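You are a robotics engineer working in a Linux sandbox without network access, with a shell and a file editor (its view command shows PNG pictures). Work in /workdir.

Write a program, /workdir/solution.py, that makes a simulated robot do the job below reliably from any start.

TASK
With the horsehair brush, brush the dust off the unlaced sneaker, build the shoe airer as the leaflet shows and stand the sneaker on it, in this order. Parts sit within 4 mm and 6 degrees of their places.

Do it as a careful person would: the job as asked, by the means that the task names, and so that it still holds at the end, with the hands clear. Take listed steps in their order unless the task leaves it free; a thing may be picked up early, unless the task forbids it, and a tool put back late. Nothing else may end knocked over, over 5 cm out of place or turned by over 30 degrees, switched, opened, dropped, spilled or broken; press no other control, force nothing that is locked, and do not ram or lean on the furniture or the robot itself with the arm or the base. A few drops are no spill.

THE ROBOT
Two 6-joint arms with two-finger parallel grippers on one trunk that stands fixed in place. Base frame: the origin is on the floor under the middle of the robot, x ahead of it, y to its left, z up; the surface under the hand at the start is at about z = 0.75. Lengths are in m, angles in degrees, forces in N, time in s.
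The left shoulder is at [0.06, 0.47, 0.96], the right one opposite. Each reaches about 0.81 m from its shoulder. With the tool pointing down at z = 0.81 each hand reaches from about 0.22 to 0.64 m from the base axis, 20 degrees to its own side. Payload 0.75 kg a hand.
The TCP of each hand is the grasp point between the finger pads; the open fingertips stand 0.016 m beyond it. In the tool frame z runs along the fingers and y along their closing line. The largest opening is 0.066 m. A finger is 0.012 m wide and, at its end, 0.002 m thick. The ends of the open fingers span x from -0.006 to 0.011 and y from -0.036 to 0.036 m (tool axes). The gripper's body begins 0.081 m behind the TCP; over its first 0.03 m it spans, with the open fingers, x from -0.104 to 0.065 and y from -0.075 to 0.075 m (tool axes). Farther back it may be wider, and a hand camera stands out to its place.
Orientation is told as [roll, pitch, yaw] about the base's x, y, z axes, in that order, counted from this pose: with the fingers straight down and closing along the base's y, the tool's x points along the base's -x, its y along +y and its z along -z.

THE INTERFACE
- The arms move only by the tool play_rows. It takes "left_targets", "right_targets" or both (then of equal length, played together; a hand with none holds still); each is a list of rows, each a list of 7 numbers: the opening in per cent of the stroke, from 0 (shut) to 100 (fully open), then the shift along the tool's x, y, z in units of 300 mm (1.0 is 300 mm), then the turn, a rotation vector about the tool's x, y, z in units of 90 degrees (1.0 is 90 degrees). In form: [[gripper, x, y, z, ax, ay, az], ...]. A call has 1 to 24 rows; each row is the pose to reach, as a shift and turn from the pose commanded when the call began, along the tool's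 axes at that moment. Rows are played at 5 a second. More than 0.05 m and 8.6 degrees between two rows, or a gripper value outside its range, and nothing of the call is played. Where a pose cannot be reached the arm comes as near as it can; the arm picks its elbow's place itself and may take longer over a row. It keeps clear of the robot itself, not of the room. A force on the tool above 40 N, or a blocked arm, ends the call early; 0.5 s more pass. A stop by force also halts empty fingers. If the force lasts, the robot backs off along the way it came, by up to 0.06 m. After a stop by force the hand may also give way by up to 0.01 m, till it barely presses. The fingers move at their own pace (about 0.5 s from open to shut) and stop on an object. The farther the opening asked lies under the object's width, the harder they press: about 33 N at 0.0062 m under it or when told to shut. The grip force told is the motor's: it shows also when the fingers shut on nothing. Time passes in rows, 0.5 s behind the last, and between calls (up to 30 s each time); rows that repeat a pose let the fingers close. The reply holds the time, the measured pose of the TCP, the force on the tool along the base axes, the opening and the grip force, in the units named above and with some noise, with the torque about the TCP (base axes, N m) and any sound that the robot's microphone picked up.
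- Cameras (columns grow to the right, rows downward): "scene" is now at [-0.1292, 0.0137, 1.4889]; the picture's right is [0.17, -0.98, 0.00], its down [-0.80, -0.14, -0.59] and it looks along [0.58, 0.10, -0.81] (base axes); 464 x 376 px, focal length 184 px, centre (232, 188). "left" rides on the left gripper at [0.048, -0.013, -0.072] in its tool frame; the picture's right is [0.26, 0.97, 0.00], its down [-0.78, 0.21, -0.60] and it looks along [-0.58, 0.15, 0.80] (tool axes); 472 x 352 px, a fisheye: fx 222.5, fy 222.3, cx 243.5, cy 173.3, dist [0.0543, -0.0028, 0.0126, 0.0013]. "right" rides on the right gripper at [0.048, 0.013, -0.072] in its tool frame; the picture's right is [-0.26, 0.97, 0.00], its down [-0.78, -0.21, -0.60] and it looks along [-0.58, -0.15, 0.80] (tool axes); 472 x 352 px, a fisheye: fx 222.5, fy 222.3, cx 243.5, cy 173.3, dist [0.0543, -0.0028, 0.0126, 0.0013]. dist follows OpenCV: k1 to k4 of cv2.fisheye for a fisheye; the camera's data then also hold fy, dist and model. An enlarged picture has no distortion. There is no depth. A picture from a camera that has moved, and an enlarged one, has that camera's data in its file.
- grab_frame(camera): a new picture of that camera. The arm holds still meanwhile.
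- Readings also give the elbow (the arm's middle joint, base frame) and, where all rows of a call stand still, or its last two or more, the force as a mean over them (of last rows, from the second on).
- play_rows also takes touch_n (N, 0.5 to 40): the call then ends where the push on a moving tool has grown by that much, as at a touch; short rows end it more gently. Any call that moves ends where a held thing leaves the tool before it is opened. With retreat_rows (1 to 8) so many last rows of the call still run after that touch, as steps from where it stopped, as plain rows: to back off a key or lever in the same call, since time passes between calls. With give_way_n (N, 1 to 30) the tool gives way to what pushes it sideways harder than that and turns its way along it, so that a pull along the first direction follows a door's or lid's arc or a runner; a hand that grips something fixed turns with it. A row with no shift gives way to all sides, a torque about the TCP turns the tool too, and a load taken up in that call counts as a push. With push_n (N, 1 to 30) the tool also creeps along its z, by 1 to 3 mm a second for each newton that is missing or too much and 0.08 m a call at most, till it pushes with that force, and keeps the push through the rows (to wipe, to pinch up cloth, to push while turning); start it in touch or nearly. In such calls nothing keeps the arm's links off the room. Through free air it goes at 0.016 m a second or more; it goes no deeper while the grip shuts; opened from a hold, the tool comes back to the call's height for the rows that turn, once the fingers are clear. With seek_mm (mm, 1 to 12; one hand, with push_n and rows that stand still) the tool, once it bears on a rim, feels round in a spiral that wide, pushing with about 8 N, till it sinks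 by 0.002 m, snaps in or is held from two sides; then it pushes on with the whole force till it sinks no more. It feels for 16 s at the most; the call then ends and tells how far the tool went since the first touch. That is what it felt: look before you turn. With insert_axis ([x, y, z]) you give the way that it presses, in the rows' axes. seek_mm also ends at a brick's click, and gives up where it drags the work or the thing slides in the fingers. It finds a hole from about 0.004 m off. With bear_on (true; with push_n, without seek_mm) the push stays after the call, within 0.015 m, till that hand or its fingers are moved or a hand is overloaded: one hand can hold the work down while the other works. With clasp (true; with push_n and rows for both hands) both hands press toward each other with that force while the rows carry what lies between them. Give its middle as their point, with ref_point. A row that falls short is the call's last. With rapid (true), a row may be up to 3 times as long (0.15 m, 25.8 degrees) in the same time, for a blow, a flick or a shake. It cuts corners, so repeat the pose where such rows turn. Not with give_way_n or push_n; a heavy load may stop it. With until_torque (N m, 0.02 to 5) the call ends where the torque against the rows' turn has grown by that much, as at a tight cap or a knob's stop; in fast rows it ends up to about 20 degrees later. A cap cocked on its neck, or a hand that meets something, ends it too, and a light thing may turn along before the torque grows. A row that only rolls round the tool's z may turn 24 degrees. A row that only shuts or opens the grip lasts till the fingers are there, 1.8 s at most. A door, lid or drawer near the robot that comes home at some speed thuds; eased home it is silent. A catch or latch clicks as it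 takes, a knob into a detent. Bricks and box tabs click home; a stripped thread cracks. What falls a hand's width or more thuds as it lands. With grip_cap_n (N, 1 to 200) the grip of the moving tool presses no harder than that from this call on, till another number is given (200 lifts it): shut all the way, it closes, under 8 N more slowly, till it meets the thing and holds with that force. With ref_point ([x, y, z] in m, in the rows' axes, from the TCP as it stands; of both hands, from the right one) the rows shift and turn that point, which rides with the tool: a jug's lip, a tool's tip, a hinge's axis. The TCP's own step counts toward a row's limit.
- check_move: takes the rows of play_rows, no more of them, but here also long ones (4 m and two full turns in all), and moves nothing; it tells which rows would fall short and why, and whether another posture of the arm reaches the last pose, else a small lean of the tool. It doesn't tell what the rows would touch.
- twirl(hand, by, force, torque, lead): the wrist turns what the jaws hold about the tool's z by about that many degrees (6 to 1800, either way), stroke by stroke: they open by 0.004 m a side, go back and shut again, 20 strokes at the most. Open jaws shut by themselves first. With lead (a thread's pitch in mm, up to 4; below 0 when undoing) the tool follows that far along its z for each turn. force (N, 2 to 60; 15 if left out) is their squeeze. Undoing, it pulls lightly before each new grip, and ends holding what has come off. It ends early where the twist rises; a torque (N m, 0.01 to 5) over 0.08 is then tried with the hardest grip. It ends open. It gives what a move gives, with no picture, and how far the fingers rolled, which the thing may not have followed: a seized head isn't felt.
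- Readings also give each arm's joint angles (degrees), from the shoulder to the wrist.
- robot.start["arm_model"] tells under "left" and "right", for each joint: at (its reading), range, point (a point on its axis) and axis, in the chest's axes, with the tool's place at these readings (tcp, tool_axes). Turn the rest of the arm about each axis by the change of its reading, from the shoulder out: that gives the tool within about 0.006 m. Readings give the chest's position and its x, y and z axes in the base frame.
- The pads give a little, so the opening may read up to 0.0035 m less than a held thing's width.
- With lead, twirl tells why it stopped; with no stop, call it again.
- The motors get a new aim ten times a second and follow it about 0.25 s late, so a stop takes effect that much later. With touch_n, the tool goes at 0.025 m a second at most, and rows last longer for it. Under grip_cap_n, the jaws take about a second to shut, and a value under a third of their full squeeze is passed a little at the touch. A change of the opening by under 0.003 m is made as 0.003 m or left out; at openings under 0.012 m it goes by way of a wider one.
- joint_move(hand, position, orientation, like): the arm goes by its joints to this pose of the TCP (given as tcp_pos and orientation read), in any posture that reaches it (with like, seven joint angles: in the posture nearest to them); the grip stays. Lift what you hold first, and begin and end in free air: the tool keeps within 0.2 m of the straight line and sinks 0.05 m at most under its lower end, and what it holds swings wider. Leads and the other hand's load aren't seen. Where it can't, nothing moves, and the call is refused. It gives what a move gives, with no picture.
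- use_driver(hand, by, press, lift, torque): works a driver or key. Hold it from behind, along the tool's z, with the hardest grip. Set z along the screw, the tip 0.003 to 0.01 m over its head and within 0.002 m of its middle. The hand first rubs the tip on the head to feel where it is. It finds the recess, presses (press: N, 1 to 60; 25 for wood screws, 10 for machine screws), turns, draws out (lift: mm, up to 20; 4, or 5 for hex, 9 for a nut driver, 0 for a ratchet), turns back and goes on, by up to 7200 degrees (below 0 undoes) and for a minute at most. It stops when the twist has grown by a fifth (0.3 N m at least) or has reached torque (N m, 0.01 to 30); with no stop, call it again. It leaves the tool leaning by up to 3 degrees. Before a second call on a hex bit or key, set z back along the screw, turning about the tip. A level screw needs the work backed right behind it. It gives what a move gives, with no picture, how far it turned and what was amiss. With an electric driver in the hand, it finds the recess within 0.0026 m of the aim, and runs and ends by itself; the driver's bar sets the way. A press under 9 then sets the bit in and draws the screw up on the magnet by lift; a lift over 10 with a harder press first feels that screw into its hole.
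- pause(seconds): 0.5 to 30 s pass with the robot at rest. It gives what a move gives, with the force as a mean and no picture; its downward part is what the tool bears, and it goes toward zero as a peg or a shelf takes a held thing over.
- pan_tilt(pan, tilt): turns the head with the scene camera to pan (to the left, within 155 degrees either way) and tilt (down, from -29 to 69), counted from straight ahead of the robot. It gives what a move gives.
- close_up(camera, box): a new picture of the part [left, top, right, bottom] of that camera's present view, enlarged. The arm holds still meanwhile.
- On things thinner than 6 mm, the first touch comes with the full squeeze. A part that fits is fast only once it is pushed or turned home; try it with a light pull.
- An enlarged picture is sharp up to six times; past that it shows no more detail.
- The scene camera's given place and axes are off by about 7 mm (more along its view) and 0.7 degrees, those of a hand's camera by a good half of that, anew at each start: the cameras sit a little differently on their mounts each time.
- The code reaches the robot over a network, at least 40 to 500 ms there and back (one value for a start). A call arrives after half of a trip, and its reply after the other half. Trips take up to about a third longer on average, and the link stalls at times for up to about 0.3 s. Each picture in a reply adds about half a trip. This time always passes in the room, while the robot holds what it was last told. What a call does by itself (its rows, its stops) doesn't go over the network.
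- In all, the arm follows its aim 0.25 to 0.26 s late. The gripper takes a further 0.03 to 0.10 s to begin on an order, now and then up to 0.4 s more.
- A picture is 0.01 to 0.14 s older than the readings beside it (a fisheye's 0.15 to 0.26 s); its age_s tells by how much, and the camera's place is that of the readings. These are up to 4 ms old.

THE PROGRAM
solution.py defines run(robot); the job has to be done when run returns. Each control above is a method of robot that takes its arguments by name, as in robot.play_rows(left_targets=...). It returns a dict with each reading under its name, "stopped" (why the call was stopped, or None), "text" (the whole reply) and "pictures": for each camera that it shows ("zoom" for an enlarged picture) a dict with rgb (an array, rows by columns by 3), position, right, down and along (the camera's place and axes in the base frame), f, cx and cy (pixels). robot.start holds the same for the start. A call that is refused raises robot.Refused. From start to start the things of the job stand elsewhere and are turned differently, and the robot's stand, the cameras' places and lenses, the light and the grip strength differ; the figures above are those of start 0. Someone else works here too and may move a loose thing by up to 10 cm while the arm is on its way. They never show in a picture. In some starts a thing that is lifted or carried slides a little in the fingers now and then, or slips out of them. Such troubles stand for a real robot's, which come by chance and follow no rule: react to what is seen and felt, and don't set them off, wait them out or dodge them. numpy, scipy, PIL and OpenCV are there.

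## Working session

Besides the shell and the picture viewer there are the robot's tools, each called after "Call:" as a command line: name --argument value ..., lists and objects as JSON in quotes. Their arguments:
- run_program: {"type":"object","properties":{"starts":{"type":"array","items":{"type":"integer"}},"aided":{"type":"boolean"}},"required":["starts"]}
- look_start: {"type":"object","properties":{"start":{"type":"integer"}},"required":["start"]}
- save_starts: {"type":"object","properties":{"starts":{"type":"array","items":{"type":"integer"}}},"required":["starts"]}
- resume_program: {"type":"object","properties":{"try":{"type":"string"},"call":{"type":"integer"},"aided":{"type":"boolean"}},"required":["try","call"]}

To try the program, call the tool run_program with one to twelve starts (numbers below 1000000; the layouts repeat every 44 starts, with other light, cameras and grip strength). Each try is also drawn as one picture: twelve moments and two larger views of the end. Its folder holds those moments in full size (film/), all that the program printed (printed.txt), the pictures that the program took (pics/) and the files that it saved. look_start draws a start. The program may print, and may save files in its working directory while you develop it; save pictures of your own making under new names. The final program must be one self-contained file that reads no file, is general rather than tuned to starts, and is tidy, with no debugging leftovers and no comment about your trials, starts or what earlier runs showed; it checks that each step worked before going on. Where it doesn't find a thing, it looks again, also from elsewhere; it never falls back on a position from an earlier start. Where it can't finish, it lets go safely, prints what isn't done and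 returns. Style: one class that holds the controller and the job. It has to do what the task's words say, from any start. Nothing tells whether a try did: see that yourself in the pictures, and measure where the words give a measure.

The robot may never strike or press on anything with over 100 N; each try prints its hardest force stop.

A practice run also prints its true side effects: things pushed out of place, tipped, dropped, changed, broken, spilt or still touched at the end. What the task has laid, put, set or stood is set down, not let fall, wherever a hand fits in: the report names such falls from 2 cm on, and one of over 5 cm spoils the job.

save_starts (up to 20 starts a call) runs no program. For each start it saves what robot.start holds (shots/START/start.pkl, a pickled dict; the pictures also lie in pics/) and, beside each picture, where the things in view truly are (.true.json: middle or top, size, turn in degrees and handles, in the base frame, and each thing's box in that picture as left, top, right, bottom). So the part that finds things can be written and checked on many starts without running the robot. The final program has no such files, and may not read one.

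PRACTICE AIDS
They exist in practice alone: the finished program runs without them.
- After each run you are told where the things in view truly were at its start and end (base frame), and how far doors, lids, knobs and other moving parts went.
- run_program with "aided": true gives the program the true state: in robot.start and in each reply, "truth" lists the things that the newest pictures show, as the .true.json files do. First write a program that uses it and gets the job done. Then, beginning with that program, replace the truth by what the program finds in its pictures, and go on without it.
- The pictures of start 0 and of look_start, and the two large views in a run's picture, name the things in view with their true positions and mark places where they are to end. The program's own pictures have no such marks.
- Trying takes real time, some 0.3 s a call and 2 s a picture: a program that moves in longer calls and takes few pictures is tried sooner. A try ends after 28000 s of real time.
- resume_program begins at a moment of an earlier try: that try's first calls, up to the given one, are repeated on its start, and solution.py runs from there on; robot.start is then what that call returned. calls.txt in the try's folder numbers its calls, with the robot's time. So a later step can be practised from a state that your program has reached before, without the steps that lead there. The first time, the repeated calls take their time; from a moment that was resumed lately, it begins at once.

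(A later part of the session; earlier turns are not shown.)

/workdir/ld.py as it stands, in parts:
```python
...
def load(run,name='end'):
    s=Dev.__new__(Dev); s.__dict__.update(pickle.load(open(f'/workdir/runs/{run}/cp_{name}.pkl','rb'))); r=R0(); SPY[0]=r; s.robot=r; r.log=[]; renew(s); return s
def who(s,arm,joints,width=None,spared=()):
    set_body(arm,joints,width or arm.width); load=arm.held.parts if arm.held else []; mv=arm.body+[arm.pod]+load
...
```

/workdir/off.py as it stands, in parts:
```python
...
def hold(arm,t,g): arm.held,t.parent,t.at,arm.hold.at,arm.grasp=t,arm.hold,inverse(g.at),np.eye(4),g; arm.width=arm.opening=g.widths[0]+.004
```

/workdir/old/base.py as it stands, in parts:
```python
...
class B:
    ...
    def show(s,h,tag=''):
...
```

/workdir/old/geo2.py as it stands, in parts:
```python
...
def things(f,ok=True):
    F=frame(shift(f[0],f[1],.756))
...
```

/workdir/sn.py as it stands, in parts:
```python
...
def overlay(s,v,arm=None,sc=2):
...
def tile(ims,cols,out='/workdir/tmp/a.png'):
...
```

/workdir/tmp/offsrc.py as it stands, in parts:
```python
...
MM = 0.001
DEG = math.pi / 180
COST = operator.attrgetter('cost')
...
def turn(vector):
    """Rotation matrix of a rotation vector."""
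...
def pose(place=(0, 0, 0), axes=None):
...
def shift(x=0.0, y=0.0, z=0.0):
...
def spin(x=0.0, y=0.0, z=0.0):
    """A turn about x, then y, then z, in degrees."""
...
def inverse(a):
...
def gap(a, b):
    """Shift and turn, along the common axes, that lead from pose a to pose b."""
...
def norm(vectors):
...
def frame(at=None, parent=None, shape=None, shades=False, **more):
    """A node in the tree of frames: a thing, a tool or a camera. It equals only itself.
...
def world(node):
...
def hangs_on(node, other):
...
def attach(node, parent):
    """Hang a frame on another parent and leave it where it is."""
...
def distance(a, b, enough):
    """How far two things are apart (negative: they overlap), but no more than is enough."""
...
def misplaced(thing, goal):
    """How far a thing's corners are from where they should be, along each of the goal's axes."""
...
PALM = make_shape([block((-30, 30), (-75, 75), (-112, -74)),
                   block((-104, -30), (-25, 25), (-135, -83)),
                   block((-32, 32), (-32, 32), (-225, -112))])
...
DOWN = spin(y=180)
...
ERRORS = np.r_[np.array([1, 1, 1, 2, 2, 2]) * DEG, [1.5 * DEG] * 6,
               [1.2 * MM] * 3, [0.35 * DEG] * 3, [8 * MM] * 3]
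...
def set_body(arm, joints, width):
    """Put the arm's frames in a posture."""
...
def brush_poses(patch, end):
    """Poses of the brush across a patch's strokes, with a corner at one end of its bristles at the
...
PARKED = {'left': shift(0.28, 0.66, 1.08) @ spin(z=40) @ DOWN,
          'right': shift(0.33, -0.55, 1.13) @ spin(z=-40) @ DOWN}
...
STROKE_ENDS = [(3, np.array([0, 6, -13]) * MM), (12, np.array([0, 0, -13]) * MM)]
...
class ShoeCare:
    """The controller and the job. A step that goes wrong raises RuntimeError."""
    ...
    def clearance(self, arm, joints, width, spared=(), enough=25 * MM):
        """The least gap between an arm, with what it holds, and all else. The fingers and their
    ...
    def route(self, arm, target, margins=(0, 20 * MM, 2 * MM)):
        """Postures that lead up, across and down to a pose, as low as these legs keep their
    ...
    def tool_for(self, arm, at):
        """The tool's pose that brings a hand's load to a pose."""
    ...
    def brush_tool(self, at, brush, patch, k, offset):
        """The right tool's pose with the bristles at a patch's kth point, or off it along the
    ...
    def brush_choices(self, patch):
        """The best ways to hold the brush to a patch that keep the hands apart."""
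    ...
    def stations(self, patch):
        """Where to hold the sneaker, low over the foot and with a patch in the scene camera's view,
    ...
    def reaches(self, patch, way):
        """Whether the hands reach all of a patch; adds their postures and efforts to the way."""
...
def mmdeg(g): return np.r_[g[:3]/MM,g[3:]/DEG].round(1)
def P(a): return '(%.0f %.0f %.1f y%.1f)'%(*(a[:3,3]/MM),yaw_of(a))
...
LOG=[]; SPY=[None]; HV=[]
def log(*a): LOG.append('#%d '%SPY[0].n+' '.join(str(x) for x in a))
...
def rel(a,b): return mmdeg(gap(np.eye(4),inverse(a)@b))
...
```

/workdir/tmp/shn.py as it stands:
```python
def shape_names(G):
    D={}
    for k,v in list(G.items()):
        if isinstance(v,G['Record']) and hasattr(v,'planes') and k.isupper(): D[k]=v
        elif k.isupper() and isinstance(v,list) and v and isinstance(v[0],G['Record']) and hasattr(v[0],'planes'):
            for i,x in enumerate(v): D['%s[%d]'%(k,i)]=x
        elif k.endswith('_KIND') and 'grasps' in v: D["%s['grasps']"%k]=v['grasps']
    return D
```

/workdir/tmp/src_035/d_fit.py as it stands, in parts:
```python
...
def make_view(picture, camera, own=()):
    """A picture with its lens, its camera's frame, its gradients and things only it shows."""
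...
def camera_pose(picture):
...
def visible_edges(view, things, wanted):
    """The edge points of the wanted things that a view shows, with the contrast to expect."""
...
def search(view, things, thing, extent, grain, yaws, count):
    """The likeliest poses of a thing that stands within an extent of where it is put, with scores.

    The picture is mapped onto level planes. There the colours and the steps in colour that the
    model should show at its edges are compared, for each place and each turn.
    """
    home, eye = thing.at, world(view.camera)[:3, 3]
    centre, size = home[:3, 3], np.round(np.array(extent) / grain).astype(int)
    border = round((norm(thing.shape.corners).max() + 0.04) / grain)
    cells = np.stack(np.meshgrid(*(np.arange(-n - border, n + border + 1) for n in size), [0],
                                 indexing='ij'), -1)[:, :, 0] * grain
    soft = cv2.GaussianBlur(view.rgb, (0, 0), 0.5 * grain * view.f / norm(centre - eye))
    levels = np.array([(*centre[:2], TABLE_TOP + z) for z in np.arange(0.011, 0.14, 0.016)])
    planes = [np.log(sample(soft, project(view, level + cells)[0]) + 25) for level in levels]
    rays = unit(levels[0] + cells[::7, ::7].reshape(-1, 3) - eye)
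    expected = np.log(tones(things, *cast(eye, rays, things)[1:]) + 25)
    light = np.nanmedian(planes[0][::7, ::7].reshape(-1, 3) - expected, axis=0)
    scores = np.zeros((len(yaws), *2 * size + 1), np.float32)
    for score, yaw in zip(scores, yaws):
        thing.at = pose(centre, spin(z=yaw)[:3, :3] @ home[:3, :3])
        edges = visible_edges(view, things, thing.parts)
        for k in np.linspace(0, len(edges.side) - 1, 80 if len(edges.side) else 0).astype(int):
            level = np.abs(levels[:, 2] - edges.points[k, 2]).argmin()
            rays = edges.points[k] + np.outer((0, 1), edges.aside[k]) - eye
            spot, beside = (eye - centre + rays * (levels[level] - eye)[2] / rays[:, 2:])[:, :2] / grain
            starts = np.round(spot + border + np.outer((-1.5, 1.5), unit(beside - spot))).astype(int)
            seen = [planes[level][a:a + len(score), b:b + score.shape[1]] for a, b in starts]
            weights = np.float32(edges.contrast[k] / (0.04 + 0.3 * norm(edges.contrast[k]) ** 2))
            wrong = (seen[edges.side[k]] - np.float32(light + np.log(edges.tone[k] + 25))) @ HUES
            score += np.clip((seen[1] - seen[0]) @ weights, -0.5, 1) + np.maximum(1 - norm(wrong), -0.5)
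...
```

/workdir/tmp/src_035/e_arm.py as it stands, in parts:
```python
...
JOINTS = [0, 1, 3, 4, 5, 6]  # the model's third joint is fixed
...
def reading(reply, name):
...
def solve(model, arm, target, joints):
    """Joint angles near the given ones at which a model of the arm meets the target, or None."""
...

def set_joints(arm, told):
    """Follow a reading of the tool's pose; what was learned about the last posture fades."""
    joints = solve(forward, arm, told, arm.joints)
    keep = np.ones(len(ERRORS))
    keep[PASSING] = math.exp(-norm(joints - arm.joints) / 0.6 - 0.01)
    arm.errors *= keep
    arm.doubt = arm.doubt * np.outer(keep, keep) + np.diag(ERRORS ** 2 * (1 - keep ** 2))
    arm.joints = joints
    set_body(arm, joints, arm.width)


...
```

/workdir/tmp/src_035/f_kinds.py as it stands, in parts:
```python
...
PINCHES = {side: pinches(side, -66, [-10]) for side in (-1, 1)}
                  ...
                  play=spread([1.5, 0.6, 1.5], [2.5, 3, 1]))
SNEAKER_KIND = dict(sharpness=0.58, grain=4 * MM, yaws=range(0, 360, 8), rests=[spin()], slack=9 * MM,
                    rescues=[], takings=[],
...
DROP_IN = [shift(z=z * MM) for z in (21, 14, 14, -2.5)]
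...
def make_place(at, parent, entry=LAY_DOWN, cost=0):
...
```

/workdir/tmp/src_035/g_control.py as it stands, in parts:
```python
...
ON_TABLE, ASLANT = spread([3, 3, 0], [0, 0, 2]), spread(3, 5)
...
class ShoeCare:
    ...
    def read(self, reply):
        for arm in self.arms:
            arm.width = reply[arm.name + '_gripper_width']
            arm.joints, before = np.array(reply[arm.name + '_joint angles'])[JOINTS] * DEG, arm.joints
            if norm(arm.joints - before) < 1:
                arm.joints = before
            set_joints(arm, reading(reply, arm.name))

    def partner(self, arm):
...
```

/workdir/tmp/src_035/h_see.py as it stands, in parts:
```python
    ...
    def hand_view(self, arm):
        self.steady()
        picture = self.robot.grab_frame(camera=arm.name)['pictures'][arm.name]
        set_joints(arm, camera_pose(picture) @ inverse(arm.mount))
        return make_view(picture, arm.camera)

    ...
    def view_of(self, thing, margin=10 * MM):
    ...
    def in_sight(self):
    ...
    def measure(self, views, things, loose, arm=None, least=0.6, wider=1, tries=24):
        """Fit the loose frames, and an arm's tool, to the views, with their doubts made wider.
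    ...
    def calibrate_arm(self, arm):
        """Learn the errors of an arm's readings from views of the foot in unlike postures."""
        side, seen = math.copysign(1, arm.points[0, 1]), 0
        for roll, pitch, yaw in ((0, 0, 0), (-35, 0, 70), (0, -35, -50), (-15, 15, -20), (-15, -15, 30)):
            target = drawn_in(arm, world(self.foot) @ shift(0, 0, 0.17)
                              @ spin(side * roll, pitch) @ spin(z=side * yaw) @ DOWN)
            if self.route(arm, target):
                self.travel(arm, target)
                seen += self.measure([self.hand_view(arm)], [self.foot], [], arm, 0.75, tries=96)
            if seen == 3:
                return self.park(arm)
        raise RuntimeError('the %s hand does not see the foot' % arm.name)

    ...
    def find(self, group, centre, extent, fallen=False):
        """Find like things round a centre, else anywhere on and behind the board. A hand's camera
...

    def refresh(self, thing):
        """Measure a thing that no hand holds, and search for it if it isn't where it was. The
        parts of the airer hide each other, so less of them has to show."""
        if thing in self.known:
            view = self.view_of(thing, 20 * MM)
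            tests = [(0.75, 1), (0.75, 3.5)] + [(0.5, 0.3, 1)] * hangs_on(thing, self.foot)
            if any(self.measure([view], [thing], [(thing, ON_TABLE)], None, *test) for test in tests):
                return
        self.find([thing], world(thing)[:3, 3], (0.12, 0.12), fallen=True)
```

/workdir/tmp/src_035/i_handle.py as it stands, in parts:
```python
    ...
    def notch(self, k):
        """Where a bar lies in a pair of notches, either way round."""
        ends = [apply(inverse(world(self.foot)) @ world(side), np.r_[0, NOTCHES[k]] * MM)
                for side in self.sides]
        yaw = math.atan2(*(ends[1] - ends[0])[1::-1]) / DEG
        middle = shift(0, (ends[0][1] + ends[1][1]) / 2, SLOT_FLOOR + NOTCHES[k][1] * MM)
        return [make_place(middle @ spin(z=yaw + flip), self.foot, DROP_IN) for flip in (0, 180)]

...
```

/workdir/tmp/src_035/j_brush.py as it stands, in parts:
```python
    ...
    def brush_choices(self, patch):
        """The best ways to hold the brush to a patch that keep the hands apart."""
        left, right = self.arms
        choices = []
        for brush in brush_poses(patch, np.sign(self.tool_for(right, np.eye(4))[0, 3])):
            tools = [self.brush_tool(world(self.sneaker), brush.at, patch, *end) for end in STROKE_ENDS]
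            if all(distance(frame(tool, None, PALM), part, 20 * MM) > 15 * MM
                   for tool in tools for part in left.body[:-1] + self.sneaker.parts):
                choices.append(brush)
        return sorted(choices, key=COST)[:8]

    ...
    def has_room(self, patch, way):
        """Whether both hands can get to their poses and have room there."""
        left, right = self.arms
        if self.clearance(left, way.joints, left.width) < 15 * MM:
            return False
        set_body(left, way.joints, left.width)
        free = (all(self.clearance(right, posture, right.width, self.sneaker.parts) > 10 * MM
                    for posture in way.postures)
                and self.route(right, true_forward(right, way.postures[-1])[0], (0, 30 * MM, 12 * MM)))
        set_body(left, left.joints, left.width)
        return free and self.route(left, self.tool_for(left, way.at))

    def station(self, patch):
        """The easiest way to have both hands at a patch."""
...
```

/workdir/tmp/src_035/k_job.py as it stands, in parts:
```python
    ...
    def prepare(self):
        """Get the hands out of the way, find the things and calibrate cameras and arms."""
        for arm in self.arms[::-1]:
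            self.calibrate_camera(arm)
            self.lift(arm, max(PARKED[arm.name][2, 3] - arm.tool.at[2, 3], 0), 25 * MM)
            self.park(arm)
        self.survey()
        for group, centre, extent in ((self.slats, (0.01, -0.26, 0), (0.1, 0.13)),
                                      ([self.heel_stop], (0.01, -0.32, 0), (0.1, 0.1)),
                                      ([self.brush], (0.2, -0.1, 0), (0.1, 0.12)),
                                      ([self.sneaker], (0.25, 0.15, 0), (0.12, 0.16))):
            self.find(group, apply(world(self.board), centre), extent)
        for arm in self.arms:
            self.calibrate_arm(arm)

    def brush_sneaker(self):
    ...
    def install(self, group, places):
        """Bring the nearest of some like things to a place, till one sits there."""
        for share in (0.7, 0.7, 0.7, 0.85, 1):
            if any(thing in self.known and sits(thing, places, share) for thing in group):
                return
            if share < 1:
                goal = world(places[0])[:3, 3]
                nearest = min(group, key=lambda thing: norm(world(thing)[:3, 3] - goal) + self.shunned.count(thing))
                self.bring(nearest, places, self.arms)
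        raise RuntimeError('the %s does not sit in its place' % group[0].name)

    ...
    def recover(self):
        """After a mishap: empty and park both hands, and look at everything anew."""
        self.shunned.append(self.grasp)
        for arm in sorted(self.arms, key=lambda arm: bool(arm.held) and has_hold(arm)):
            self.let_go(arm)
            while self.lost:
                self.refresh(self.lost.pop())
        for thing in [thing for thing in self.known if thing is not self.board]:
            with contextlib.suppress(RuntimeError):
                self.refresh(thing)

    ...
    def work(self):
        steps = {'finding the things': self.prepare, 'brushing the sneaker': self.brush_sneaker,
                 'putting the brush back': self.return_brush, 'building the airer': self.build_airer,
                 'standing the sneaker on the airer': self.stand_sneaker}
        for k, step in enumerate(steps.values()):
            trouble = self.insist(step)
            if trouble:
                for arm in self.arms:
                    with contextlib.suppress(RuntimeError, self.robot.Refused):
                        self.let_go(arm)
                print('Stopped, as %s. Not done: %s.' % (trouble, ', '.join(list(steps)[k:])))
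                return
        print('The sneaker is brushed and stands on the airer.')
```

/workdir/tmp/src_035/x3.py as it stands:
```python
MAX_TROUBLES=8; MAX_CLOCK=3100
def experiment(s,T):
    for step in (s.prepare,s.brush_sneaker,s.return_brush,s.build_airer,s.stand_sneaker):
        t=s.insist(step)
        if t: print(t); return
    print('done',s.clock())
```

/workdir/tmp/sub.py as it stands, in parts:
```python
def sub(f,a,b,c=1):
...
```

```bash
cd /workdir; cp -r src tmp/src_pre036; cat > /tmp/e.py <<'E'
from sub import sub
sub('src/e_arm.py','''def set_joints(arm, told):
    """Follow a reading of the tool's pose; what was learned about the last posture fades."""
    joints = solve(forward, arm, told, arm.joints)
    keep''','''def set_joints(arm, told, roughly):
    """Follow a reading of the tool's pose, which is finer than that of the joints. What was learned
    about the last posture fades."""
    joints = solve(forward, arm, told, roughly)
    joints = roughly if joints is None else joints
    keep''')
sub('src/g_control.py','''            arm.joints, before = np.array(reply[arm.name + '_joint angles'])[JOINTS] * DEG, arm.joints
            if norm(arm.joints - before) < 1:
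                arm.joints = before
            set_joints(arm, reading(reply, arm.name))
''','''            set_joints(arm, reading(reply, arm.name), np.array(reply[arm.name + '_joint angles'])[JOINTS] * DEG)
''')
sub('src/h_see.py','set_joints(arm, camera_pose(picture) @ inverse(arm.mount))','set_joints(arm, camera_pose(picture) @ inverse(arm.mount), arm.joints)')
sub('src/d_fit.py','''        edges = visible_edges(view, things, thing.parts)
        for k in np.linspace''','''        edges = visible_edges(view, things, [other for other in things if hangs_on(other, thing)])
        for k in np.linspace''')
sub('src/d_fit.py','''    The picture is mapped onto level planes. There the colours and the steps in colour that the
    model should show at its edges are compared, for each place and each turn.''','''    The picture is mapped onto level planes. There the colours and the steps in colour that the thing
    and what hangs on it should show at their edges are compared, for each place and each turn.''')
sub('src/h_see.py','''    def refresh(self, thing):
        """Measure a thing that no hand holds, and search for it if it isn't where it was. The
        parts of the airer hide each other, so less of them has to show."""
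        if thing in self.known:
            view = self.view_of(thing, 20 * MM)
            tests = [(0.75, 1), (0.75, 3.5)] + [(0.5, 0.3, 1)] * hangs_on(thing, self.foot)
            if any(self.measure([view], [thing], [(thing, ON_TABLE)], None, *test) for test in tests):
                return
        self.find([thing], world(thing)[:3, 3], (0.12, 0.12), fallen=True)
''','''    def find_airer(self):
        """Search for the foot, with all that is on it, round where it was. Tells whether it was found."""
        foot, view = self.foot, self.view_of(self.foot, 0.1)
        attach(foot, None)
        home = foot.at
        for _, foot.at in search(view, self.in_sight(), foot, (0.11, 0.11), foot.grain, foot.yaws, 4):
            if any(self.measure([view], [foot], [(foot, ON_TABLE)], None, 0.7, wider) for wider in (1, 3)):
                return True
        foot.at = home
        return False

    def is_there(self, thing):
        """Measure a thing about where it was. The parts of the airer hide each other, so less of
        them has to show."""
        view = self.view_of(thing, 20 * MM)
        tests = [(0.75, 1), (0.75, 3.5)] + [(0.5, 0.3, 1)] * hangs_on(thing, self.foot)
        return any(self.measure([view], [thing], [(thing, ON_TABLE)], None, *test) for test in tests)

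    def refresh(self, thing):
        """Measure a thing that no hand holds, and search for it if it isn't where it was."""
        if thing in self.known and (self.is_there(thing) or hangs_on(thing, self.foot)
                                    and self.find_airer() and self.is_there(thing)):
            return
        if thing is self.foot:
            raise RuntimeError('the foot was not found')
        self.find([thing], world(thing)[:3, 3], (0.12, 0.12), fallen=True)
''')
sub('src/k_job.py','''        self.shunned.append(self.grasp)
        for arm in sorted''','''        self.shunned.append(self.grasp)
        if self.known:
            with contextlib.suppress(RuntimeError):
                self.refresh(self.foot)
        for arm in sorted''')
E
PYTHONPATH=tmp python3 /tmp/e.py; cat > /tmp/a.py <<'E'
from sn import *
log_=pickle.load(open('/workdir/runs/035_start27/log.pkl','rb'))
for i in (1048,1052,1058,1063,1064,1065,1070,1174,1175,1176):
    n,kw,r=log_[i]; print(i,n,np.round(kw.get('box')))
for i in (1048,1052,1058,1064,1065,1175):
    s=load('035_start27','t4'); n,kw,r=log_[i]
    rr=next(x[2] for x in log_[i::-1] if 'left_tcp_pos' in x[2]); s.read(rr)
    if i>1056:
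        t=s.arms[0].held; s.arms[0].held=None; s.known.remove(t)
    v=make_view(r['pictures']['zoom'],s.head); s.view_of=lambda *a:v
    t0=time.process_time(); LOG.clear(); ok=s.find_airer(); print(i,ok,P(world(s.foot)),'%.1fs'%(time.process_time()-t0)); print('\n'.join(LOG))
    cv2.imwrite('/workdir/tmp/o%d.png'%i,overlay(s,v,None,1))
tile([cv2.imread('/workdir/tmp/o%d.png'%i) for i in (1048,1052,1058,1064,1065,1175)],3)
E
cd tmp; ../py /tmp/a.py; rm -f /workdir/m0*.jpg
```

```text
1048 close_up [145. 152. 222. 214.]
1052 close_up [155. 150. 232. 213.]
1058 close_up [142. 157. 249. 244.]
1063 close_up [139. 165. 222. 232.]
1064 close_up [ 97. 145. 249. 268.]
1065 close_up [ 97. 145. 249. 268.]
1070 close_up [ 60. 142. 223. 274.]
1174 close_up [158. 155. 235. 217.]
1175 close_up [ 97. 145. 249. 268.]
1176 close_up [ 97. 145. 249. 268.]
1048 False (316 193 756.0 y0.7) 9.3s
#0  m foot BAD 332/454 s0.47 (316 245 756.0 y5.7)   foot[0. 0. 0. 0. 0. 0.] 0.5s
#0  m foot BAD 333/454 s0.48 (316 245 756.0 y5.7)   foot[0. 0. 0. 0. 0. 0.] 0.8s
#0  m foot BAD 118/360 s0.38 (308 281 756.0 y10.7)   foot[0. 0. 0. 0. 0. 0.] 0.4s
#0  m foot BAD 218/386 s0.36 (308 281 756.0 y10.7)   foot[0. 0. 0. 0. 0. 0.] 0.6s
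#0  m foot BAD 286/530 s0.22 (328 197 756.0 y5.7)   foot[0. 0. 0. 0. 0. 0.] 0.6s
#0  m foot BAD 295/513 s0.30 (328 197 756.0 y5.7)   foot[0. 0. 0. 0. 0. 0.] 0.9s
#0  m foot BAD 68/314 s0.19 (428 257 756.0 y5.7)   foot[0. 0. 0. 0. 0. 0.] 0.5s
#0  m foot BAD 92/300 s0.21 (428 257 756.0 y5.7)   foot[0. 0. 0. 0. 0. 0.] 0.6s
1052 True (318 243 756.0 y7.7) 3.3s
#0  m foot OK 332/367 s0.70 (318 243 756.0 y7.7)   foot[-1.5 -1.7  0.   0.   0.   2.1] 0.5s
1058 True (318 243 756.0 y7.8) 3.1s
#0  m foot OK 345/437 s0.75 (318 243 756.0 y7.8)   foot[-1.8  1.6  0.   0.   0.   2.1] 0.4s
1064 True (318 243 756.0 y7.7) 2.5s
#0  m foot OK 229/329 s0.69 (318 243 756.0 y7.7)   foot[-1.8  1.7  0.   0.   0.   2.1] 0.5s
1065 True (318 243 756.0 y7.7) 2.5s
#0  m foot OK 230/329 s0.69 (318 243 756.0 y7.7)   foot[-1.8  1.7  0.   0.   0.   2.1] 0.4s
1175 True (318 243 756.0 y7.7) 2.4s
#0  m foot OK 231/329 s0.69 (318 243 756.0 y7.7)   foot[-1.8  1.7  0.   0.   0.   2.1] 0.4s
```

View /workdir/tmp/a.png

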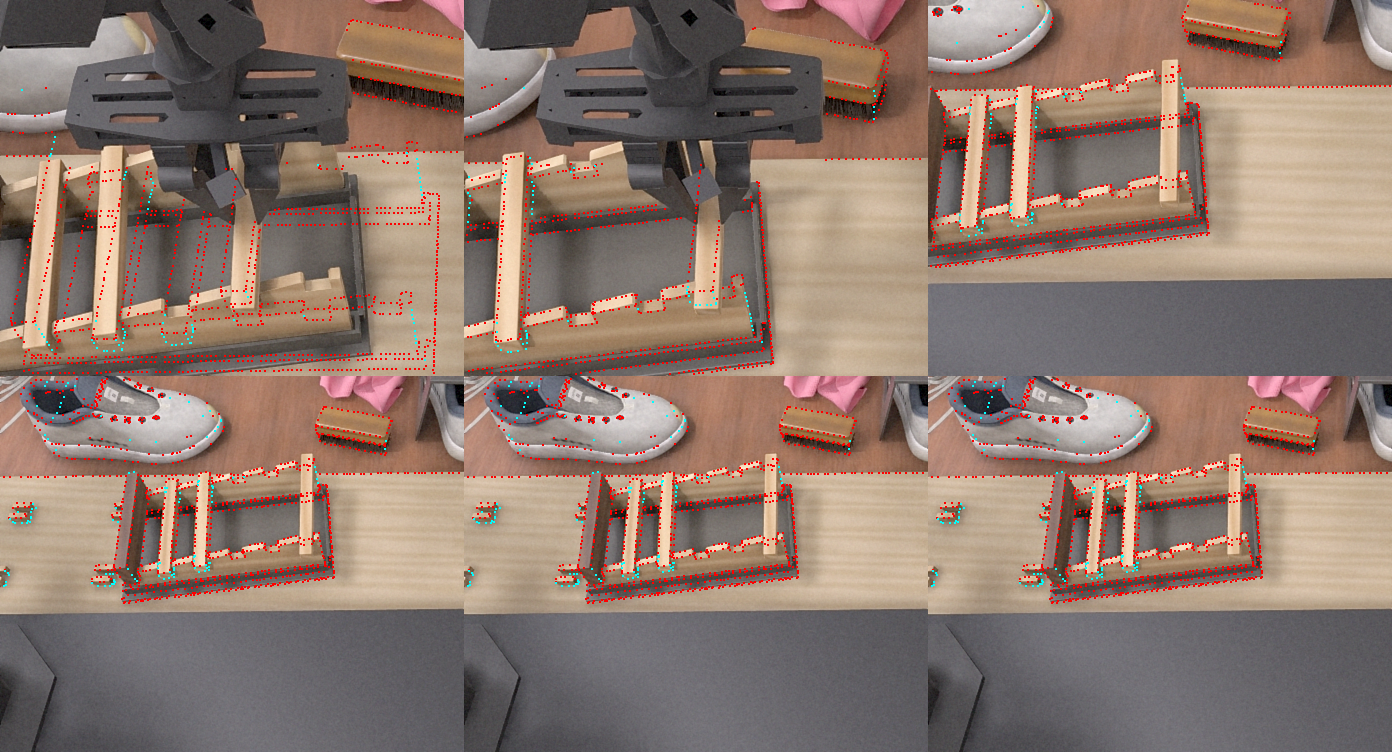

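```bash
cd /workdir; cat > /tmp/e.py <<'E'
from sub import sub
sub('src/h_see.py','None, 0.7, wider) for wider in (1, 3))','None, 0.6, wider) for wider in (1, 3))')
sub('src/k_job.py','''        """Get the hands out of the way, find the things and calibrate cameras and arms."""''','''        """Calibrate the hands' cameras, get the hands out of the way and find the things."""''')
sub('src/k_job.py','''        for arm in self.arms:
            self.calibrate_arm(arm)
''','''
    def calibrate_arms(self):
        """The foot is the mark for this, so it has to stay where it is meanwhile."""
        before = world(self.foot)
        for arm in self.arms:
            self.calibrate_arm(arm)
        self.refresh(self.foot)
        if misplaced(self.foot, before).max() > 4 * MM:
            raise RuntimeError('the foot has been moved')
''')
sub('src/k_job.py','''        steps = {'finding the things': self.prepare, 'brushing the sneaker': self.brush_sneaker,
                 'putting the brush back': self.return_brush, 'building the airer': self.build_airer,
                 'standing the sneaker on the airer': self.stand_sneaker}''','''        steps = {'finding the things': self.prepare, 'calibrating the arms': self.calibrate_arms,
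                 'brushing the sneaker': self.brush_sneaker, 'putting the brush back': self.return_brush,
                 'building the airer': self.build_airer, 'standing the sneaker on it': self.stand_sneaker}''')
sub('src/h_see.py','''        side, seen = math.copysign(1, arm.points[0, 1]), 0
''','''        side, seen = math.copysign(1, arm.points[0, 1]), 0
        arm.errors, arm.doubt = np.zeros(len(ERRORS)), np.diag(ERRORS ** 2)
        set_body(arm, arm.joints, arm.width)
''')
sub('src/i_handle.py','''        """Where a bar lies in a pair of notches, either way round."""''','''        """Where a bar lies in a pair of notches, either way round. A hand that bears down slides
        outward a little, so it aims short."""''')
sub('src/i_handle.py','''        return [make_place(middle @ spin(z=yaw + flip), self.foot, DROP_IN) for flip in (0, 180)]''','''        return [make_place(middle @ spin(z=yaw + flip), self.foot, [shift(x * MM) @ step for step in DROP_IN])
                for flip, x in ((0, -0.9), (180, 0.9))]''')
sub('src/k_job.py','for share in (0.7, 0.7, 0.7, 0.85, 1):','for share in (0.62, 0.62, 0.7, 0.85, 1):')
sub('src/f_kinds.py','rests=[spin()], slack=9 * MM','rests=[spin()], slack=10 * MM')
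sub('x3.py','s.prepare,s.brush','s.prepare,s.calibrate_arms,s.brush')
E
PYTHONPATH=tmp python3 /tmp/e.py; cat > /tmp/a.py <<'E'
from sn import *
import collections
for cp,k in (('t1',1),('t2',None)):
    s=load('035_start27',cp); L,R=s.arms
    p=[p for p in s.dusty if L.grasp in PINCHES[-p.side] or any(np.allclose(L.grasp.at,g.at) for g in PINCHES[-p.side])][0]
    print(cp,s.patches.index(p),'brushes',len(s.brush_choices(p)),rel(np.eye(4),L.hold.at),rel(np.eye(4),R.hold.at),mmdeg(gap(DOWN,R.grasp.at)))
    ways=sorted(s.stations(p),key=COST); t0=time.process_time(); c=collections.Counter()
    good=[w for w in ways if s.reaches(p,w)]
    print(len(ways),len(good),sum(w.joints is not None for w in ways),'%.0fs'%(time.process_time()-t0))
    for w in good[:6]:
        set_body(L,w.joints,L.width); print(P(w.at),who(s,L,w.joints)[:1]); set_body(L,w.joints,L.width); print('    ',[who(s,R,q,None,s.sneaker.parts)[0] for q in w.postures]); set_body(L,L.joints,L.width)
E
cd tmp; ../py /tmp/a.py
```

```text
t1 1 brushes 5 [-0.5 -0.3 -4.5 -2.   0.6 -1.4] [ 0.6 -0.3  1.5  4.1 -8.3  1.7] [ -45.8    0.    35.7   18.8   -0.  -179. ]
5400 2283 4825 18s
(275 153 800.0 y66.1) [(np.float64(7.4), 'sneaker', "['PLATFORM']")]
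     [(np.float64(-31.4), 'brush', "['PLATFORM']"), (np.float64(-25.8), 'brush', "['PLATFORM']"), (np.float64(-32.4), 'brush', "['PLATFORM']")]
(275 223 800.0 y66.1) [(np.float64(6.9), 'sneaker', 'side')]
     [(np.float64(-31.4), 'brush', "['PLATFORM']"), (np.float64(-25.0), 'brush', "['PLATFORM']"), (np.float64(-32.4), 'brush', "['PLATFORM']")]
(275 293 800.0 y66.1) [(np.float64(-11.0), 'sneaker', 'side')]
     [(np.float64(-31.4), 'brush', "['PLATFORM']"), (np.float64(-24.1), 'brush', "['PLATFORM']"), (np.float64(-32.4), 'brush', "['PLATFORM']")]
(275 153 800.0 y51.1) [(np.float64(-1.5), 'sneaker', "['PLATFORM']")]
     [(np.float64(-32.4), 'brush', "['PLATFORM']"), (np.float64(-32.4), 'brush', "['PLATFORM']"), (np.float64(-32.4), 'brush', "['PLATFORM']")]
(275 223 800.0 y51.1) [(np.float64(-0.7), 'sneaker', "['PLATFORM']")]
     [(np.float64(-32.4), 'brush', "['PLATFORM']"), (np.float64(-32.4), 'brush', "['PLATFORM']"), (np.float64(-32.4), 'brush', "['PLATFORM']")]
(275 293 800.0 y51.1) [(np.float64(-10.2), 'sneaker', 'side')]
     [(np.float64(-32.4), 'brush', "['PLATFORM']"), (np.float64(-32.4), 'brush', "['PLATFORM']"), (np.float64(-32.4), 'brush', "['PLATFORM']")]
t2 1 brushes 3 [-1.4  0.1 -2.5 -3.   0.4 -0.7] [  2.9  -0.6   2.1   2.7 -15.8   2.3] [ -45.8    0.    35.7   18.8   -0.  -179. ]
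3240 1384 2889 11s
(345 153 800.0 y66.1) [(np.float64(21.5), "['PALM']", "['PALM']")]
     [(np.float64(2.9), 'brush', "['PLATFORM']"), (np.float64(13.6), 'brush', 'foot'), (np.float64(-23.5), 'brush', "['PLATFORM']")]
(345 223 800.0 y66.1) [(np.float64(-1.1), 'sneaker', 'side')]
     [(np.float64(3.4), 'brush', "['PLATFORM']"), (np.float64(13.6), 'brush', 'foot'), (np.float64(-22.9), 'brush', "['PLATFORM']")]
(415 153 800.0 y66.1) [(np.float64(19.9), "['FOREARM']", "['PALM']")]
     [(np.float64(5.0), 'brush', "['KNUCKLES']"), (np.float64(13.3), 'brush', 'foot'), (np.float64(20.7), 'brush', 'slat')]
(415 223 800.0 y66.1) [(np.float64(22.8), 'sneaker', 'foot')]
     [(np.float64(5.0), 'brush', "['KNUCKLES']"), (np.float64(19.0), 'brush', "['KNUCKLES']"), (np.float64(17.8), 'brush', 'foot')]
(275 153 800.0 y51.1) [(np.float64(-1.5), 'sneaker', "['PLATFORM']")]
     [(np.float64(-30.2), 'brush', "['PLATFORM']"), (np.float64(-32.3), 'brush', "['PLATFORM']"), (np.float64(-32.4), 'brush', "['PLATFORM']")]
(275 293 800.0 y51.1) [(np.float64(-10.2), 'sneaker', 'side')]
     [(np.float64(-30.2), 'brush', "['PLATFORM']"), (np.float64(-32.3), 'brush', "['PLATFORM']"), (np.float64(-32.4), 'brush', "['PLATFORM']")]
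```

```bash
cd /workdir; cat > /tmp/a.py <<'E'
from sn import *
import collections
for cp,k in (('t1',1),('t2',None)):
    s=load('035_start27',cp); L,R=s.arms; p=s.patches[1]
    print(cp,[ (round(b.cost,1),rel(pose(axes=p.axes),b.at)[3:]) for b in s.brush_choices(p)])
    ways=sorted(s.stations(p),key=COST); c=collections.Counter()
    good=[w for w in ways if s.reaches(p,w)][::7]
    for w in good:
        a=who(s,L,w.joints)[0]
        if a[0]<15: c['L',a[1],a[2]]+=1; continue
        set_body(L,w.joints,L.width); b=min(who(s,R,q,None,s.sneaker.parts)[0] for q in w.postures); set_body(L,L.joints,L.width)
        c[('R',b[1],b[2],round(b[0])) if b[0]>0 else ('R',b[1],b[2])]+=1
    print(c.most_common(14))
E
cd tmp; ../py /tmp/a.py
```

```text
t1 [(0.8, array([-26.6,   9.5, -90.6])), (1.2, array([ -33.7,   12.6, -120.6])), (2.0, array([ -25.3,   17.5, -119.9])), (2.8, array([-21.2,  15. , -89.4])), (4.0, array([ -18. ,   21.7, -118.9]))]
[(('R', 'brush', "['KNUCKLES']", 6), 85), (('L', 'sneaker', 'side'), 66), (('R', 'brush', "['FINGERS']", 8), 65), (('R', 'brush', "['KNUCKLES']", 5), 48), (('L', 'sneaker', "['PLATFORM']"), 13), (('R', 'brush', "['PLATFORM']"), 10), (('L', "['CAMERA_POD']", "['PALM']"), 6), (('L', "['FOREARM']", "['PALM']"), 4), (('R', 'brush', 'foot'), 3), (('R', "['PALM']", "['FOREARM']", 7), 3), (('R', "['PALM']", 'board'), 3), (('L', "['PALM']", "['PALM']"), 3), (('R', 'brush', 'slat'), 2), (('R', "['PALM']", "['FOREARM']", 8), 2)]
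t2 [(1.2, array([ -33.7,   12.6, -120.6])), (2.0, array([ -25.3,   17.5, -119.9])), (4.0, array([ -18. ,   21.7, -118.9]))]
[(('R', 'brush', "['KNUCKLES']", 5), 85), (('L', 'sneaker', 'side'), 43), (('R', 'brush', "['KNUCKLES']", 6), 40), (('R', 'brush', "['PLATFORM']"), 9), (('L', 'sneaker', "['PLATFORM']"), 8), (('L', "['CAMERA_POD']", "['PALM']"), 3), (('L', "['FOREARM']", "['PALM']"), 2), (('R', "['FOREARM']", 'board'), 2), (('R', 'brush', "['PLATFORM']", 2), 1), (('R', "['PALM']", 'board'), 1), (('R', "['FOREARM']", 'board', 1), 1), (('R', "['PALM']", "['FOREARM']", 3), 1), (('R', "['FOREARM']", 'board', 2), 1), (('R', 'brush', 'foot', 2), 1)]
```

```bash
cd /workdir; cat > /tmp/e.py <<'E'
from sub import sub
sub('src/j_brush.py','''        """The best ways to hold the brush to a patch that keep the hands apart."""
        left, right = self.arms
        choices = []
''','''        """The best ways to hold the brush to a patch that keep the hands apart."""
        left, right = self.arms
        tips = [(inverse(right.tool.at) @ world(part), part.shape) for part in right.fingers + self.brush.parts]
        choices = []
''')
sub('src/j_brush.py','''            if all(distance(frame(tool, None, PALM), part, 20 * MM) > 15 * MM
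                   for tool in tools for part in left.body[:-1] + self.sneaker.parts):
                choices.append(brush)
''','''            room = min(distance(frame(tool @ at, None, shape), finger, 20 * MM)
                       for tool in tools for at, shape in tips for finger in left.body[:4])
            brush.cost += 4 * (room < 10 * MM)
            if room > 4 * MM and all(distance(frame(tool, None, PALM), part, 20 * MM) > 15 * MM
                                     for tool in tools for part in left.body[:-1] + self.sneaker.parts):
                choices.append(brush)
''')
sub('src/j_brush.py','''        free = (all(self.clearance(right, posture, right.width, self.sneaker.parts) > 10 * MM
                    for posture in way.postures)''','''        free = (all(self.clearance(right, posture, right.width, self.sneaker.parts + left.body[:4]) > 10 * MM
                    for posture in way.postures)''')
E
PYTHONPATH=tmp python3 /tmp/e.py; cat > /tmp/a.py <<'E'
from sn import *
for cp,k in (('t1',1),('t2',None)):
    s=load('035_start27',cp); L,R=s.arms
    for k in range(0,6):
        p=s.patches[k]; t0=time.process_time()
        try: w=ShoeCare.station(s,p); print(cp,k,'%.1f'%w.cost,P(w.at),rel(pose(axes=p.axes),w.brush)[3:],[round(b.cost,1) for b in s.brush_choices(p)],'%.1fs'%(time.process_time()-t0))
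        except RuntimeError as e: print(cp,k,e)
E
cd tmp; ../py /tmp/a.py; grep -h 'STATION [0-5] ' ../runs/035_start2[457]/dev.txt
```

```text
t1 0 1.5 (345 153 822.2 y92.6) [-32.9   3.2 -91.6] [np.float64(0.0), np.float64(0.8), np.float64(1.2), np.float64(1.2), np.float64(2.0), 2.0, np.float64(2.8), 2.8] 0.7s
t1 1 6.2 (415 153 822.2 y82.1) [-26.6   9.5 -90.6] [np.float64(4.8), np.float64(5.2), np.float64(6.0), np.float64(6.8), np.float64(8.0)] 1.0s
t1 2 1.7 (415 153 823.5 y28.3) [  3.1 -32.3 -84. ] [0.0, 0.8, 0.8, 1.2, 1.2, 1.2, 2.0, 2.0] 0.7s
t1 3 2.3 (415 153 830.0 y9.6) [  9.4 -26.4 -86.2] [0.8, 1.2, np.float64(1.2), 2.0, 2.0, 2.0, np.float64(2.0), 2.8] 1.1s
t1 4 3.3 (415 153 816.1 y-20.2) [  9.4 -26.4 -86.2] [0.8, 0.8, 1.2, 1.2, 1.2, 2.0, 2.0, 2.0] 3.4s
t1 5 3.7 (415 153 800.0 y-19.7) [ -25.3   17.5 -119.9] [2.0, 4.0, 4.0] 1.3s
t2 0 3.1 (345 153 848.9 y65.5) [-26.6   9.5 -90.6] [np.float64(0.8), np.float64(1.2), np.float64(2.0), np.float64(2.8), np.float64(4.0), np.float64(4.0)] 2.7s
t2 1 7.4 (415 153 822.2 y82.1) [ -33.7   12.6 -120.6] [np.float64(5.2), np.float64(6.0), np.float64(8.0)] 2.7s
t2 2 2.2 (415 153 823.5 y28.3) [  3.1 -32.3 -84. ] [0.0, 0.8, 1.2, 1.2, 2.0, 2.0, 2.0, 2.8] 1.3s
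t2 3 3.1 (415 153 800.0 y24.6) [ 10.8 -28.7 -54.8] [1.2, np.float64(1.2), 2.0, np.float64(2.0), 2.8, 4.0, 4.0, 4.0] 2.6s
t2 4 4.3 (345 153 816.1 y-5.2) [ 10.8 -28.7 -54.8] [1.2, 2.0, 2.0, 2.8, 2.8, 4.0, 4.0, 4.0] 3.0s
t2 5 the brush does not reach a part of the sneaker
#97 STATION 0 cost 3.1 (330 144 887.2 y62.6) 5s
#158 STATION 0 cost 3.1 (330 144 887.2 y62.6) 6s
#173 STATION 1 cost 2.5 (470 144 800.0 y51.1) 4s
#187 STATION 2 cost 1.4 (470 74 823.5 y-1.7) 1s
#201 STATION 3 cost 1.2 (470 74 830.0 y-5.4) 0s
#215 STATION 4 cost 1.7 (470 4 816.1 y-50.2) 1s
#229 STATION 5 cost 2.3 (470 74 816.1 y-20.1) 1s
#73 STATION 0 cost 2.5 (405 142 822.2 y47.6) 2s
#89 STATION 1 cost 2.1 (265 142 887.2 y67.1) 2s
#123 STATION 2 cost 1.7 (405 142 823.5 y13.3) 1s
#137 STATION 3 cost 1.0 (405 72 823.0 y-6.3) 1s
#151 STATION 4 cost 1.5 (405 2 816.1 y-50.2) 1s
#165 STATION 5 cost 0.8 (405 2 800.0 y-49.7) 1s
#102 STATION 0 cost 1.7 (345 153 848.9 y65.5) 1s
#523 STATION 1 cost 4.9 (415 153 822.2 y67.1) 15s
#538 STATION 2 cost 1.5 (415 153 823.5 y13.3) 1s
#552 STATION 3 cost 1.4 (415 153 830.0 y9.6) 1s
#566 STATION 4 cost 2.2 (415 153 816.1 y-20.2) 1s
#590 STATION 5 cost 3.5 (415 153 800.0 y-19.7) 1s
```

```bash
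cd /workdir; cat > /tmp/a.py <<'E'
from sn import *
import collections
s=load('035_start27','t2'); L,R=s.arms; p=s.patches[5]
print([ (round(b.cost,1),rel(pose(axes=p.axes),b.at)[3:]) for b in s.brush_choices(p)])
for brush in brush_poses(p,np.sign(s.tool_for(R,np.eye(4))[0,3])):
    tools=[s.brush_tool(world(s.sneaker),brush.at,p,*e) for e in STROKE_ENDS]
    print(round(brush.cost,1),min((round(distance(frame(t,None,PALM),part,.03)/MM),i) for t in tools for i,part in enumerate(L.body[:-1]+s.sneaker.parts)),end='; ')
ways=sorted(s.stations(p),key=COST); c=collections.Counter()
good=[w for w in ways if s.reaches(p,w)]; print(len(ways),len(good))
for w in good[::3]:
    a=who(s,L,w.joints)[0]
    if a[0]<15: c['L',a[1],a[2]]+=1; continue
    set_body(L,w.joints,L.width); b=min(who(s,R,q,None,s.sneaker.parts)[0] for q in w.postures); set_body(L,L.joints,L.width)
    c[('R',b[1],b[2],round(b[0])) if b[0]>0 else ('R',b[1],b[2])]+=1
print(c.most_common(14))
E
cd tmp; ../py /tmp/a.py
```

```text
[]
0.0 (-20, 4); 1.2 (3, 4); 1.2 (-22, 4); 0.8 (-3, 4); 2.0 (9, 4); 2.0 (-8, 4); 2.8 (5, 4); 4.0 (14, 4); 4.0 (-5, 4); 0.0 (-29, 4); 1.2 (-11, 4); 1.2 (-7, 4); 0.8 (-16, 4); 2.0 (-7, 4); 2.0 (1, 4); 2.8 (-5, 4); 4.0 (-4, 4); 4.0 (8, 4); 0 0
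[]
```

```bash
cd /workdir; cat > /tmp/e.py <<'E'
from sub import sub
sub('src/j_brush.py','''            room = min(distance(frame(tool @ at, None, shape), finger, 20 * MM)
                       for tool in tools for at, shape in tips for finger in left.body[:4])
            brush.cost += 4 * (room < 10 * MM)
            if room > 4 * MM and all(distance(frame(tool, None, PALM), part, 20 * MM) > 15 * MM
                                     for tool in tools for part in left.body[:-1] + self.sneaker.parts):
                choices.append(brush)
''','''            near = min(distance(frame(tool @ at, None, shape), finger, 20 * MM)
                       for tool in tools for at, shape in tips for finger in left.body[:4])
            far = min(distance(frame(tool, None, PALM), part, 20 * MM)
                      for tool in tools for part in left.body[:-1] + self.sneaker.parts)
            brush.cost += 4 * (near < 10 * MM or far < 15 * MM)
            if near > 4 * MM and far > 11 * MM:
                choices.append(brush)
''')
sub('src/j_brush.py','"""The best ways to hold the brush to a patch that keep the hands apart."""','"""The best ways to hold the brush to a patch that keep the hands apart; tight ones cost more."""')
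E
PYTHONPATH=tmp python3 /tmp/e.py; cat > /tmp/a.py <<'E'
from sn import *
for cp,k in (('t2',None),):
    s=load('035_start27',cp); L,R=s.arms
    for k in (1,5,6,7):
        p=s.patches[k]; t0=time.process_time()
        try: w=ShoeCare.station(s,p); print(cp,k,'%.1f'%w.cost,P(w.at),rel(pose(axes=p.axes),w.brush)[3:],[float(round(b.cost,1)) for b in s.brush_choices(p)],'%.1fs'%(time.process_time()-t0))
        except RuntimeError as e: print(cp,k,e)
# the elbow branch: read all replies of the failed try in order
log_=pickle.load(open('/workdir/runs/035_start26/log.pkl','rb'))
class R: start=log_[0][2]
s=ShoeCare(R)
for n,kw,r in log_:
    if 'right_tcp_pos' in r: s.read(r)
print(s.arms[1].joints/DEG)
s=load('035_start26','t1'); s.read(log_[45][2]); print(s.route(s.arms[1],PARKED['right']) is not None)
import cProfile,pstats
s=load('035_start25','t1'); pr=cProfile.Profile(); pr.enable(); ShoeCare.station(s,s.patches[22]); pr.disable(); pstats.Stats(pr).sort_stats('cumtime').print_stats(22)
E
cd tmp; ../py /tmp/a.py | cut -c1-170
```

```text
t2 1 7.4 (415 153 822.2 y82.1) [ -33.7   12.6 -120.6] [5.2, 6.0, 6.8, 8.0] 2.7s
t2 5 10.2 (415 153 830.0 y-19.7) [ -18.    21.7 -118.9] [8.0] 2.0s
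t2 6 3.1 (415 153 845.3 y-54.3) [-32.9   3.2 -91.6] [0.0, 0.8, 0.8, 1.2, 1.2, 2.0, 2.0, 2.0] 2.5s
t2 7 3.0 (415 153 800.0 y-37.2) [ -33.7   12.6 -120.6] [1.2, 2.0, 4.0, 6.8] 1.4s
[ 69.    57.75  29.89 -33.78  79.25  18.78]
True
         1771116 function calls (1766373 primitive calls) in 3.702 seconds

   Ordered by: cumulative time
   List reduced from 156 to 22 due to restriction <22>

   ncalls  tottime  percall  cumtime  percall filename:lineno(function)
        1    0.016    0.016    3.702    3.702 /workdir/tmp/offsrc.py:1689(station)
     5805    0.023    0.000    3.336    0.001 /workdir/tmp/offsrc.py:1664(reaches)
     6959    0.018    0.000    2.826    0.000 /workdir/tmp/offsrc.py:670(joints_for)
     1513    0.069    0.000    1.953    0.001 /workdir/tmp/offsrc.py:621(solve)
     5229    0.040    0.000    1.753    0.000 /workdir/tmp/offsrc.py:615(true_forward)
     5229    0.511    0.000    1.435    0.000 /workdir/tmp/offsrc.py:598(forward)
     1715    0.188    0.000    0.625    0.000 /workdir/tmp/offsrc.py:652(plain_joints)
    47051    0.064    0.000    0.540    0.000 /workdir/tmp/offsrc.py:26(turn)
    47051    0.453    0.000    0.453    0.000 {Rodrigues}
      904    0.009    0.000    0.350    0.000 /workdir/tmp/offsrc.py:679(effort)
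     4276    0.033    0.000    0.283    0.000 /workdir/tmp/offsrc.py:65(gap)
7847/6491    0.005    0.000    0.265    0.000 {built-in method builtins.max}
      904    0.001    0.000    0.261    0.000 /workdir/tmp/offsrc.py:1674(<genexpr>)
     7863    0.016    0.000    0.250    0.000 /workdir/tmp/offsrc.py:638(stretch)
    10290    0.067    0.000    0.236    0.000 /workdir/tmp/offsrc.py:92(angle_about)
    39493    0.075    0.000    0.218    0.000 /workdir/tmp/offsrc.py:40(pose)
15835/15834    0.017    0.000    0.192    0.000 {built-in method builtins.sorted}
    18952    0.094    0.000    0.187    0.000 /workdir/tmp/offsrc.py:57(inverse)
     8641    0.053    0.000    0.175    0.000 /workdir/tmp/offsrc.py:1650(stations)
```

```bash
cd /workdir; python3 - <<'E'
import os,glob,time,json
for d in sorted(glob.glob('runs/0[0-3]*')):
    if d[5:8]<'011': continue
    try:
        L=open(d+'/calls.txt').read().strip().split('\n'); sim=float(L[-1].split()[1]); pics=sum(('close_up' in l or 'grab' in l) for l in L)
    except Exception as e: continue
    ms=[os.path.getmtime(f) for f in glob.glob(d+'/*')+glob.glob(d+'/pics/*')]
    print(d[5:],len(L),pics,sim,time.strftime('%H:%M:%S',time.gmtime(min(ms))),time.strftime('%H:%M:%S',time.gmtime(max(ms))))
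E
ls -ld --time-style=full-iso tmp/src_0* | awk '{print $7,$9}'
```

```text
011_start3 274 0 323.7 00:00:00 16:24:18
012_start11 57 32 111.0 00:00:00 16:42:03
012_start12 8 4 8.3 00:00:00 16:39:05
013_start17 23 12 31.7 00:00:00 16:44:36
014_start4 27 19 43.1 00:00:00 17:01:22
015_start4 162 88 243.9 00:00:00 17:12:59
016_start12 28 16 48.0 00:00:00 17:18:23
017_start12 66 32 109.8 00:00:00 17:24:08
018_start12 73 36 119.0 00:00:00 17:28:34
019_start12 78 32 171.5 00:00:00 17:36:23
020_start3 59 29 108.8 00:00:00 17:43:39
021_start3 103 46 216.8 00:00:00 17:56:20
022_start3 151 51 435.9 00:00:00 18:29:33
023_start3 85 34 188.0 00:00:00 18:37:48
024_start3 330 75 1071.5 00:00:00 19:11:50
025_start44 123 81 251.1 00:00:00 19:56:21
025_start47 118 79 211.7 00:00:00 19:54:54
025_start56 136 83 247.2 00:00:00 19:55:09
025_start63 118 79 243.9 00:00:00 19:55:58
026_start100 799 377 2334.2 00:00:00 21:18:41
026_start105 203 121 413.8 00:00:00 20:18:33
026_start88 210 121 478.2 00:00:00 20:20:49
026_start91 554 291 1507.8 00:00:00 20:51:34
027_start136 320 120 943.0 00:00:00 22:13:09
027_start138 349 133 960.2 00:00:00 22:13:29
027_start142 161 90 382.6 00:00:00 21:54:09
027_start147 203 94 570.3 00:00:00 22:01:45
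028_start133 743 283 2057.6 00:00:00 00:35:25
028_start179 526 204 1421.1 00:00:00 00:31:36
028_start187 382 158 945.5 00:00:00 00:41:45
028_start193 412 146 1107.2 00:00:00 00:38:05
029_start223 969 397 2540.2 00:00:00 04:41:02
029_start229 473 166 1391.8 00:00:00 02:49:05
029_start231 763 300 2024.3 00:00:00 04:41:19
029_start237 207 124 456.0 00:00:00 02:44:02
030_start100 689 276 1408.2 00:00:00 04:31:18
030_start107 924 375 2039.2 00:00:00 04:32:24
030_start61 933 375 1993.0 00:00:00 04:33:28
030_start97 933 385 1834.0 00:00:00 04:34:08
031_start20 749 285 1406.5 00:00:00 06:28:15
031_start21 633 259 1231.4 00:00:00 05:39:08
031_start22 999 329 2137.9 00:00:00 06:20:03
031_start23 936 310 1851.7 00:00:00 06:08:50
033_start45 159 63 301.3 00:00:00 07:09:01
033_start47 514 208 760.6 00:00:00 07:22:10
033_start50 393 201 698.2 00:00:00 07:19:21
033_start64 347 136 608.6 00:00:00 07:18:10
034_start108 250 96 700.1 00:00:00 07:50:59
034_start89 284 157 753.5 00:00:00 07:54:32
034_start91 386 188 716.4 00:00:00 07:51:30
034_start94 379 183 701.7 00:00:00 07:50:54
035_start24 1041 356 2027.6 00:00:00 09:30:05
035_start25 1033 344 2039.6 00:00:00 09:33:30
035_start26 46 18 96.5 00:00:00 08:17:25
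035_start27 1277 483 3142.7 00:00:00 10:36:01
00:04:07.206742639 tmp/src_028
01:05:45.816009532 tmp/src_029
04:19:58.051104437 tmp/src_030
04:55:29.587008712 tmp/src_031
06:55:16.416797346 tmp/src_032
07:33:10.731658715 tmp/src_034
08:14:05.827511975 tmp/src_035
```

```bash
cd /workdir; cat > solution.py <<'E'
import time
def run(robot):
    a = time.time()
    robot.pause(seconds=15)
    print('wall', time.strftime('%H:%M:%S', time.gmtime(a)), time.strftime('%H:%M:%S', time.gmtime()))
E
```

```text
(no output)
```

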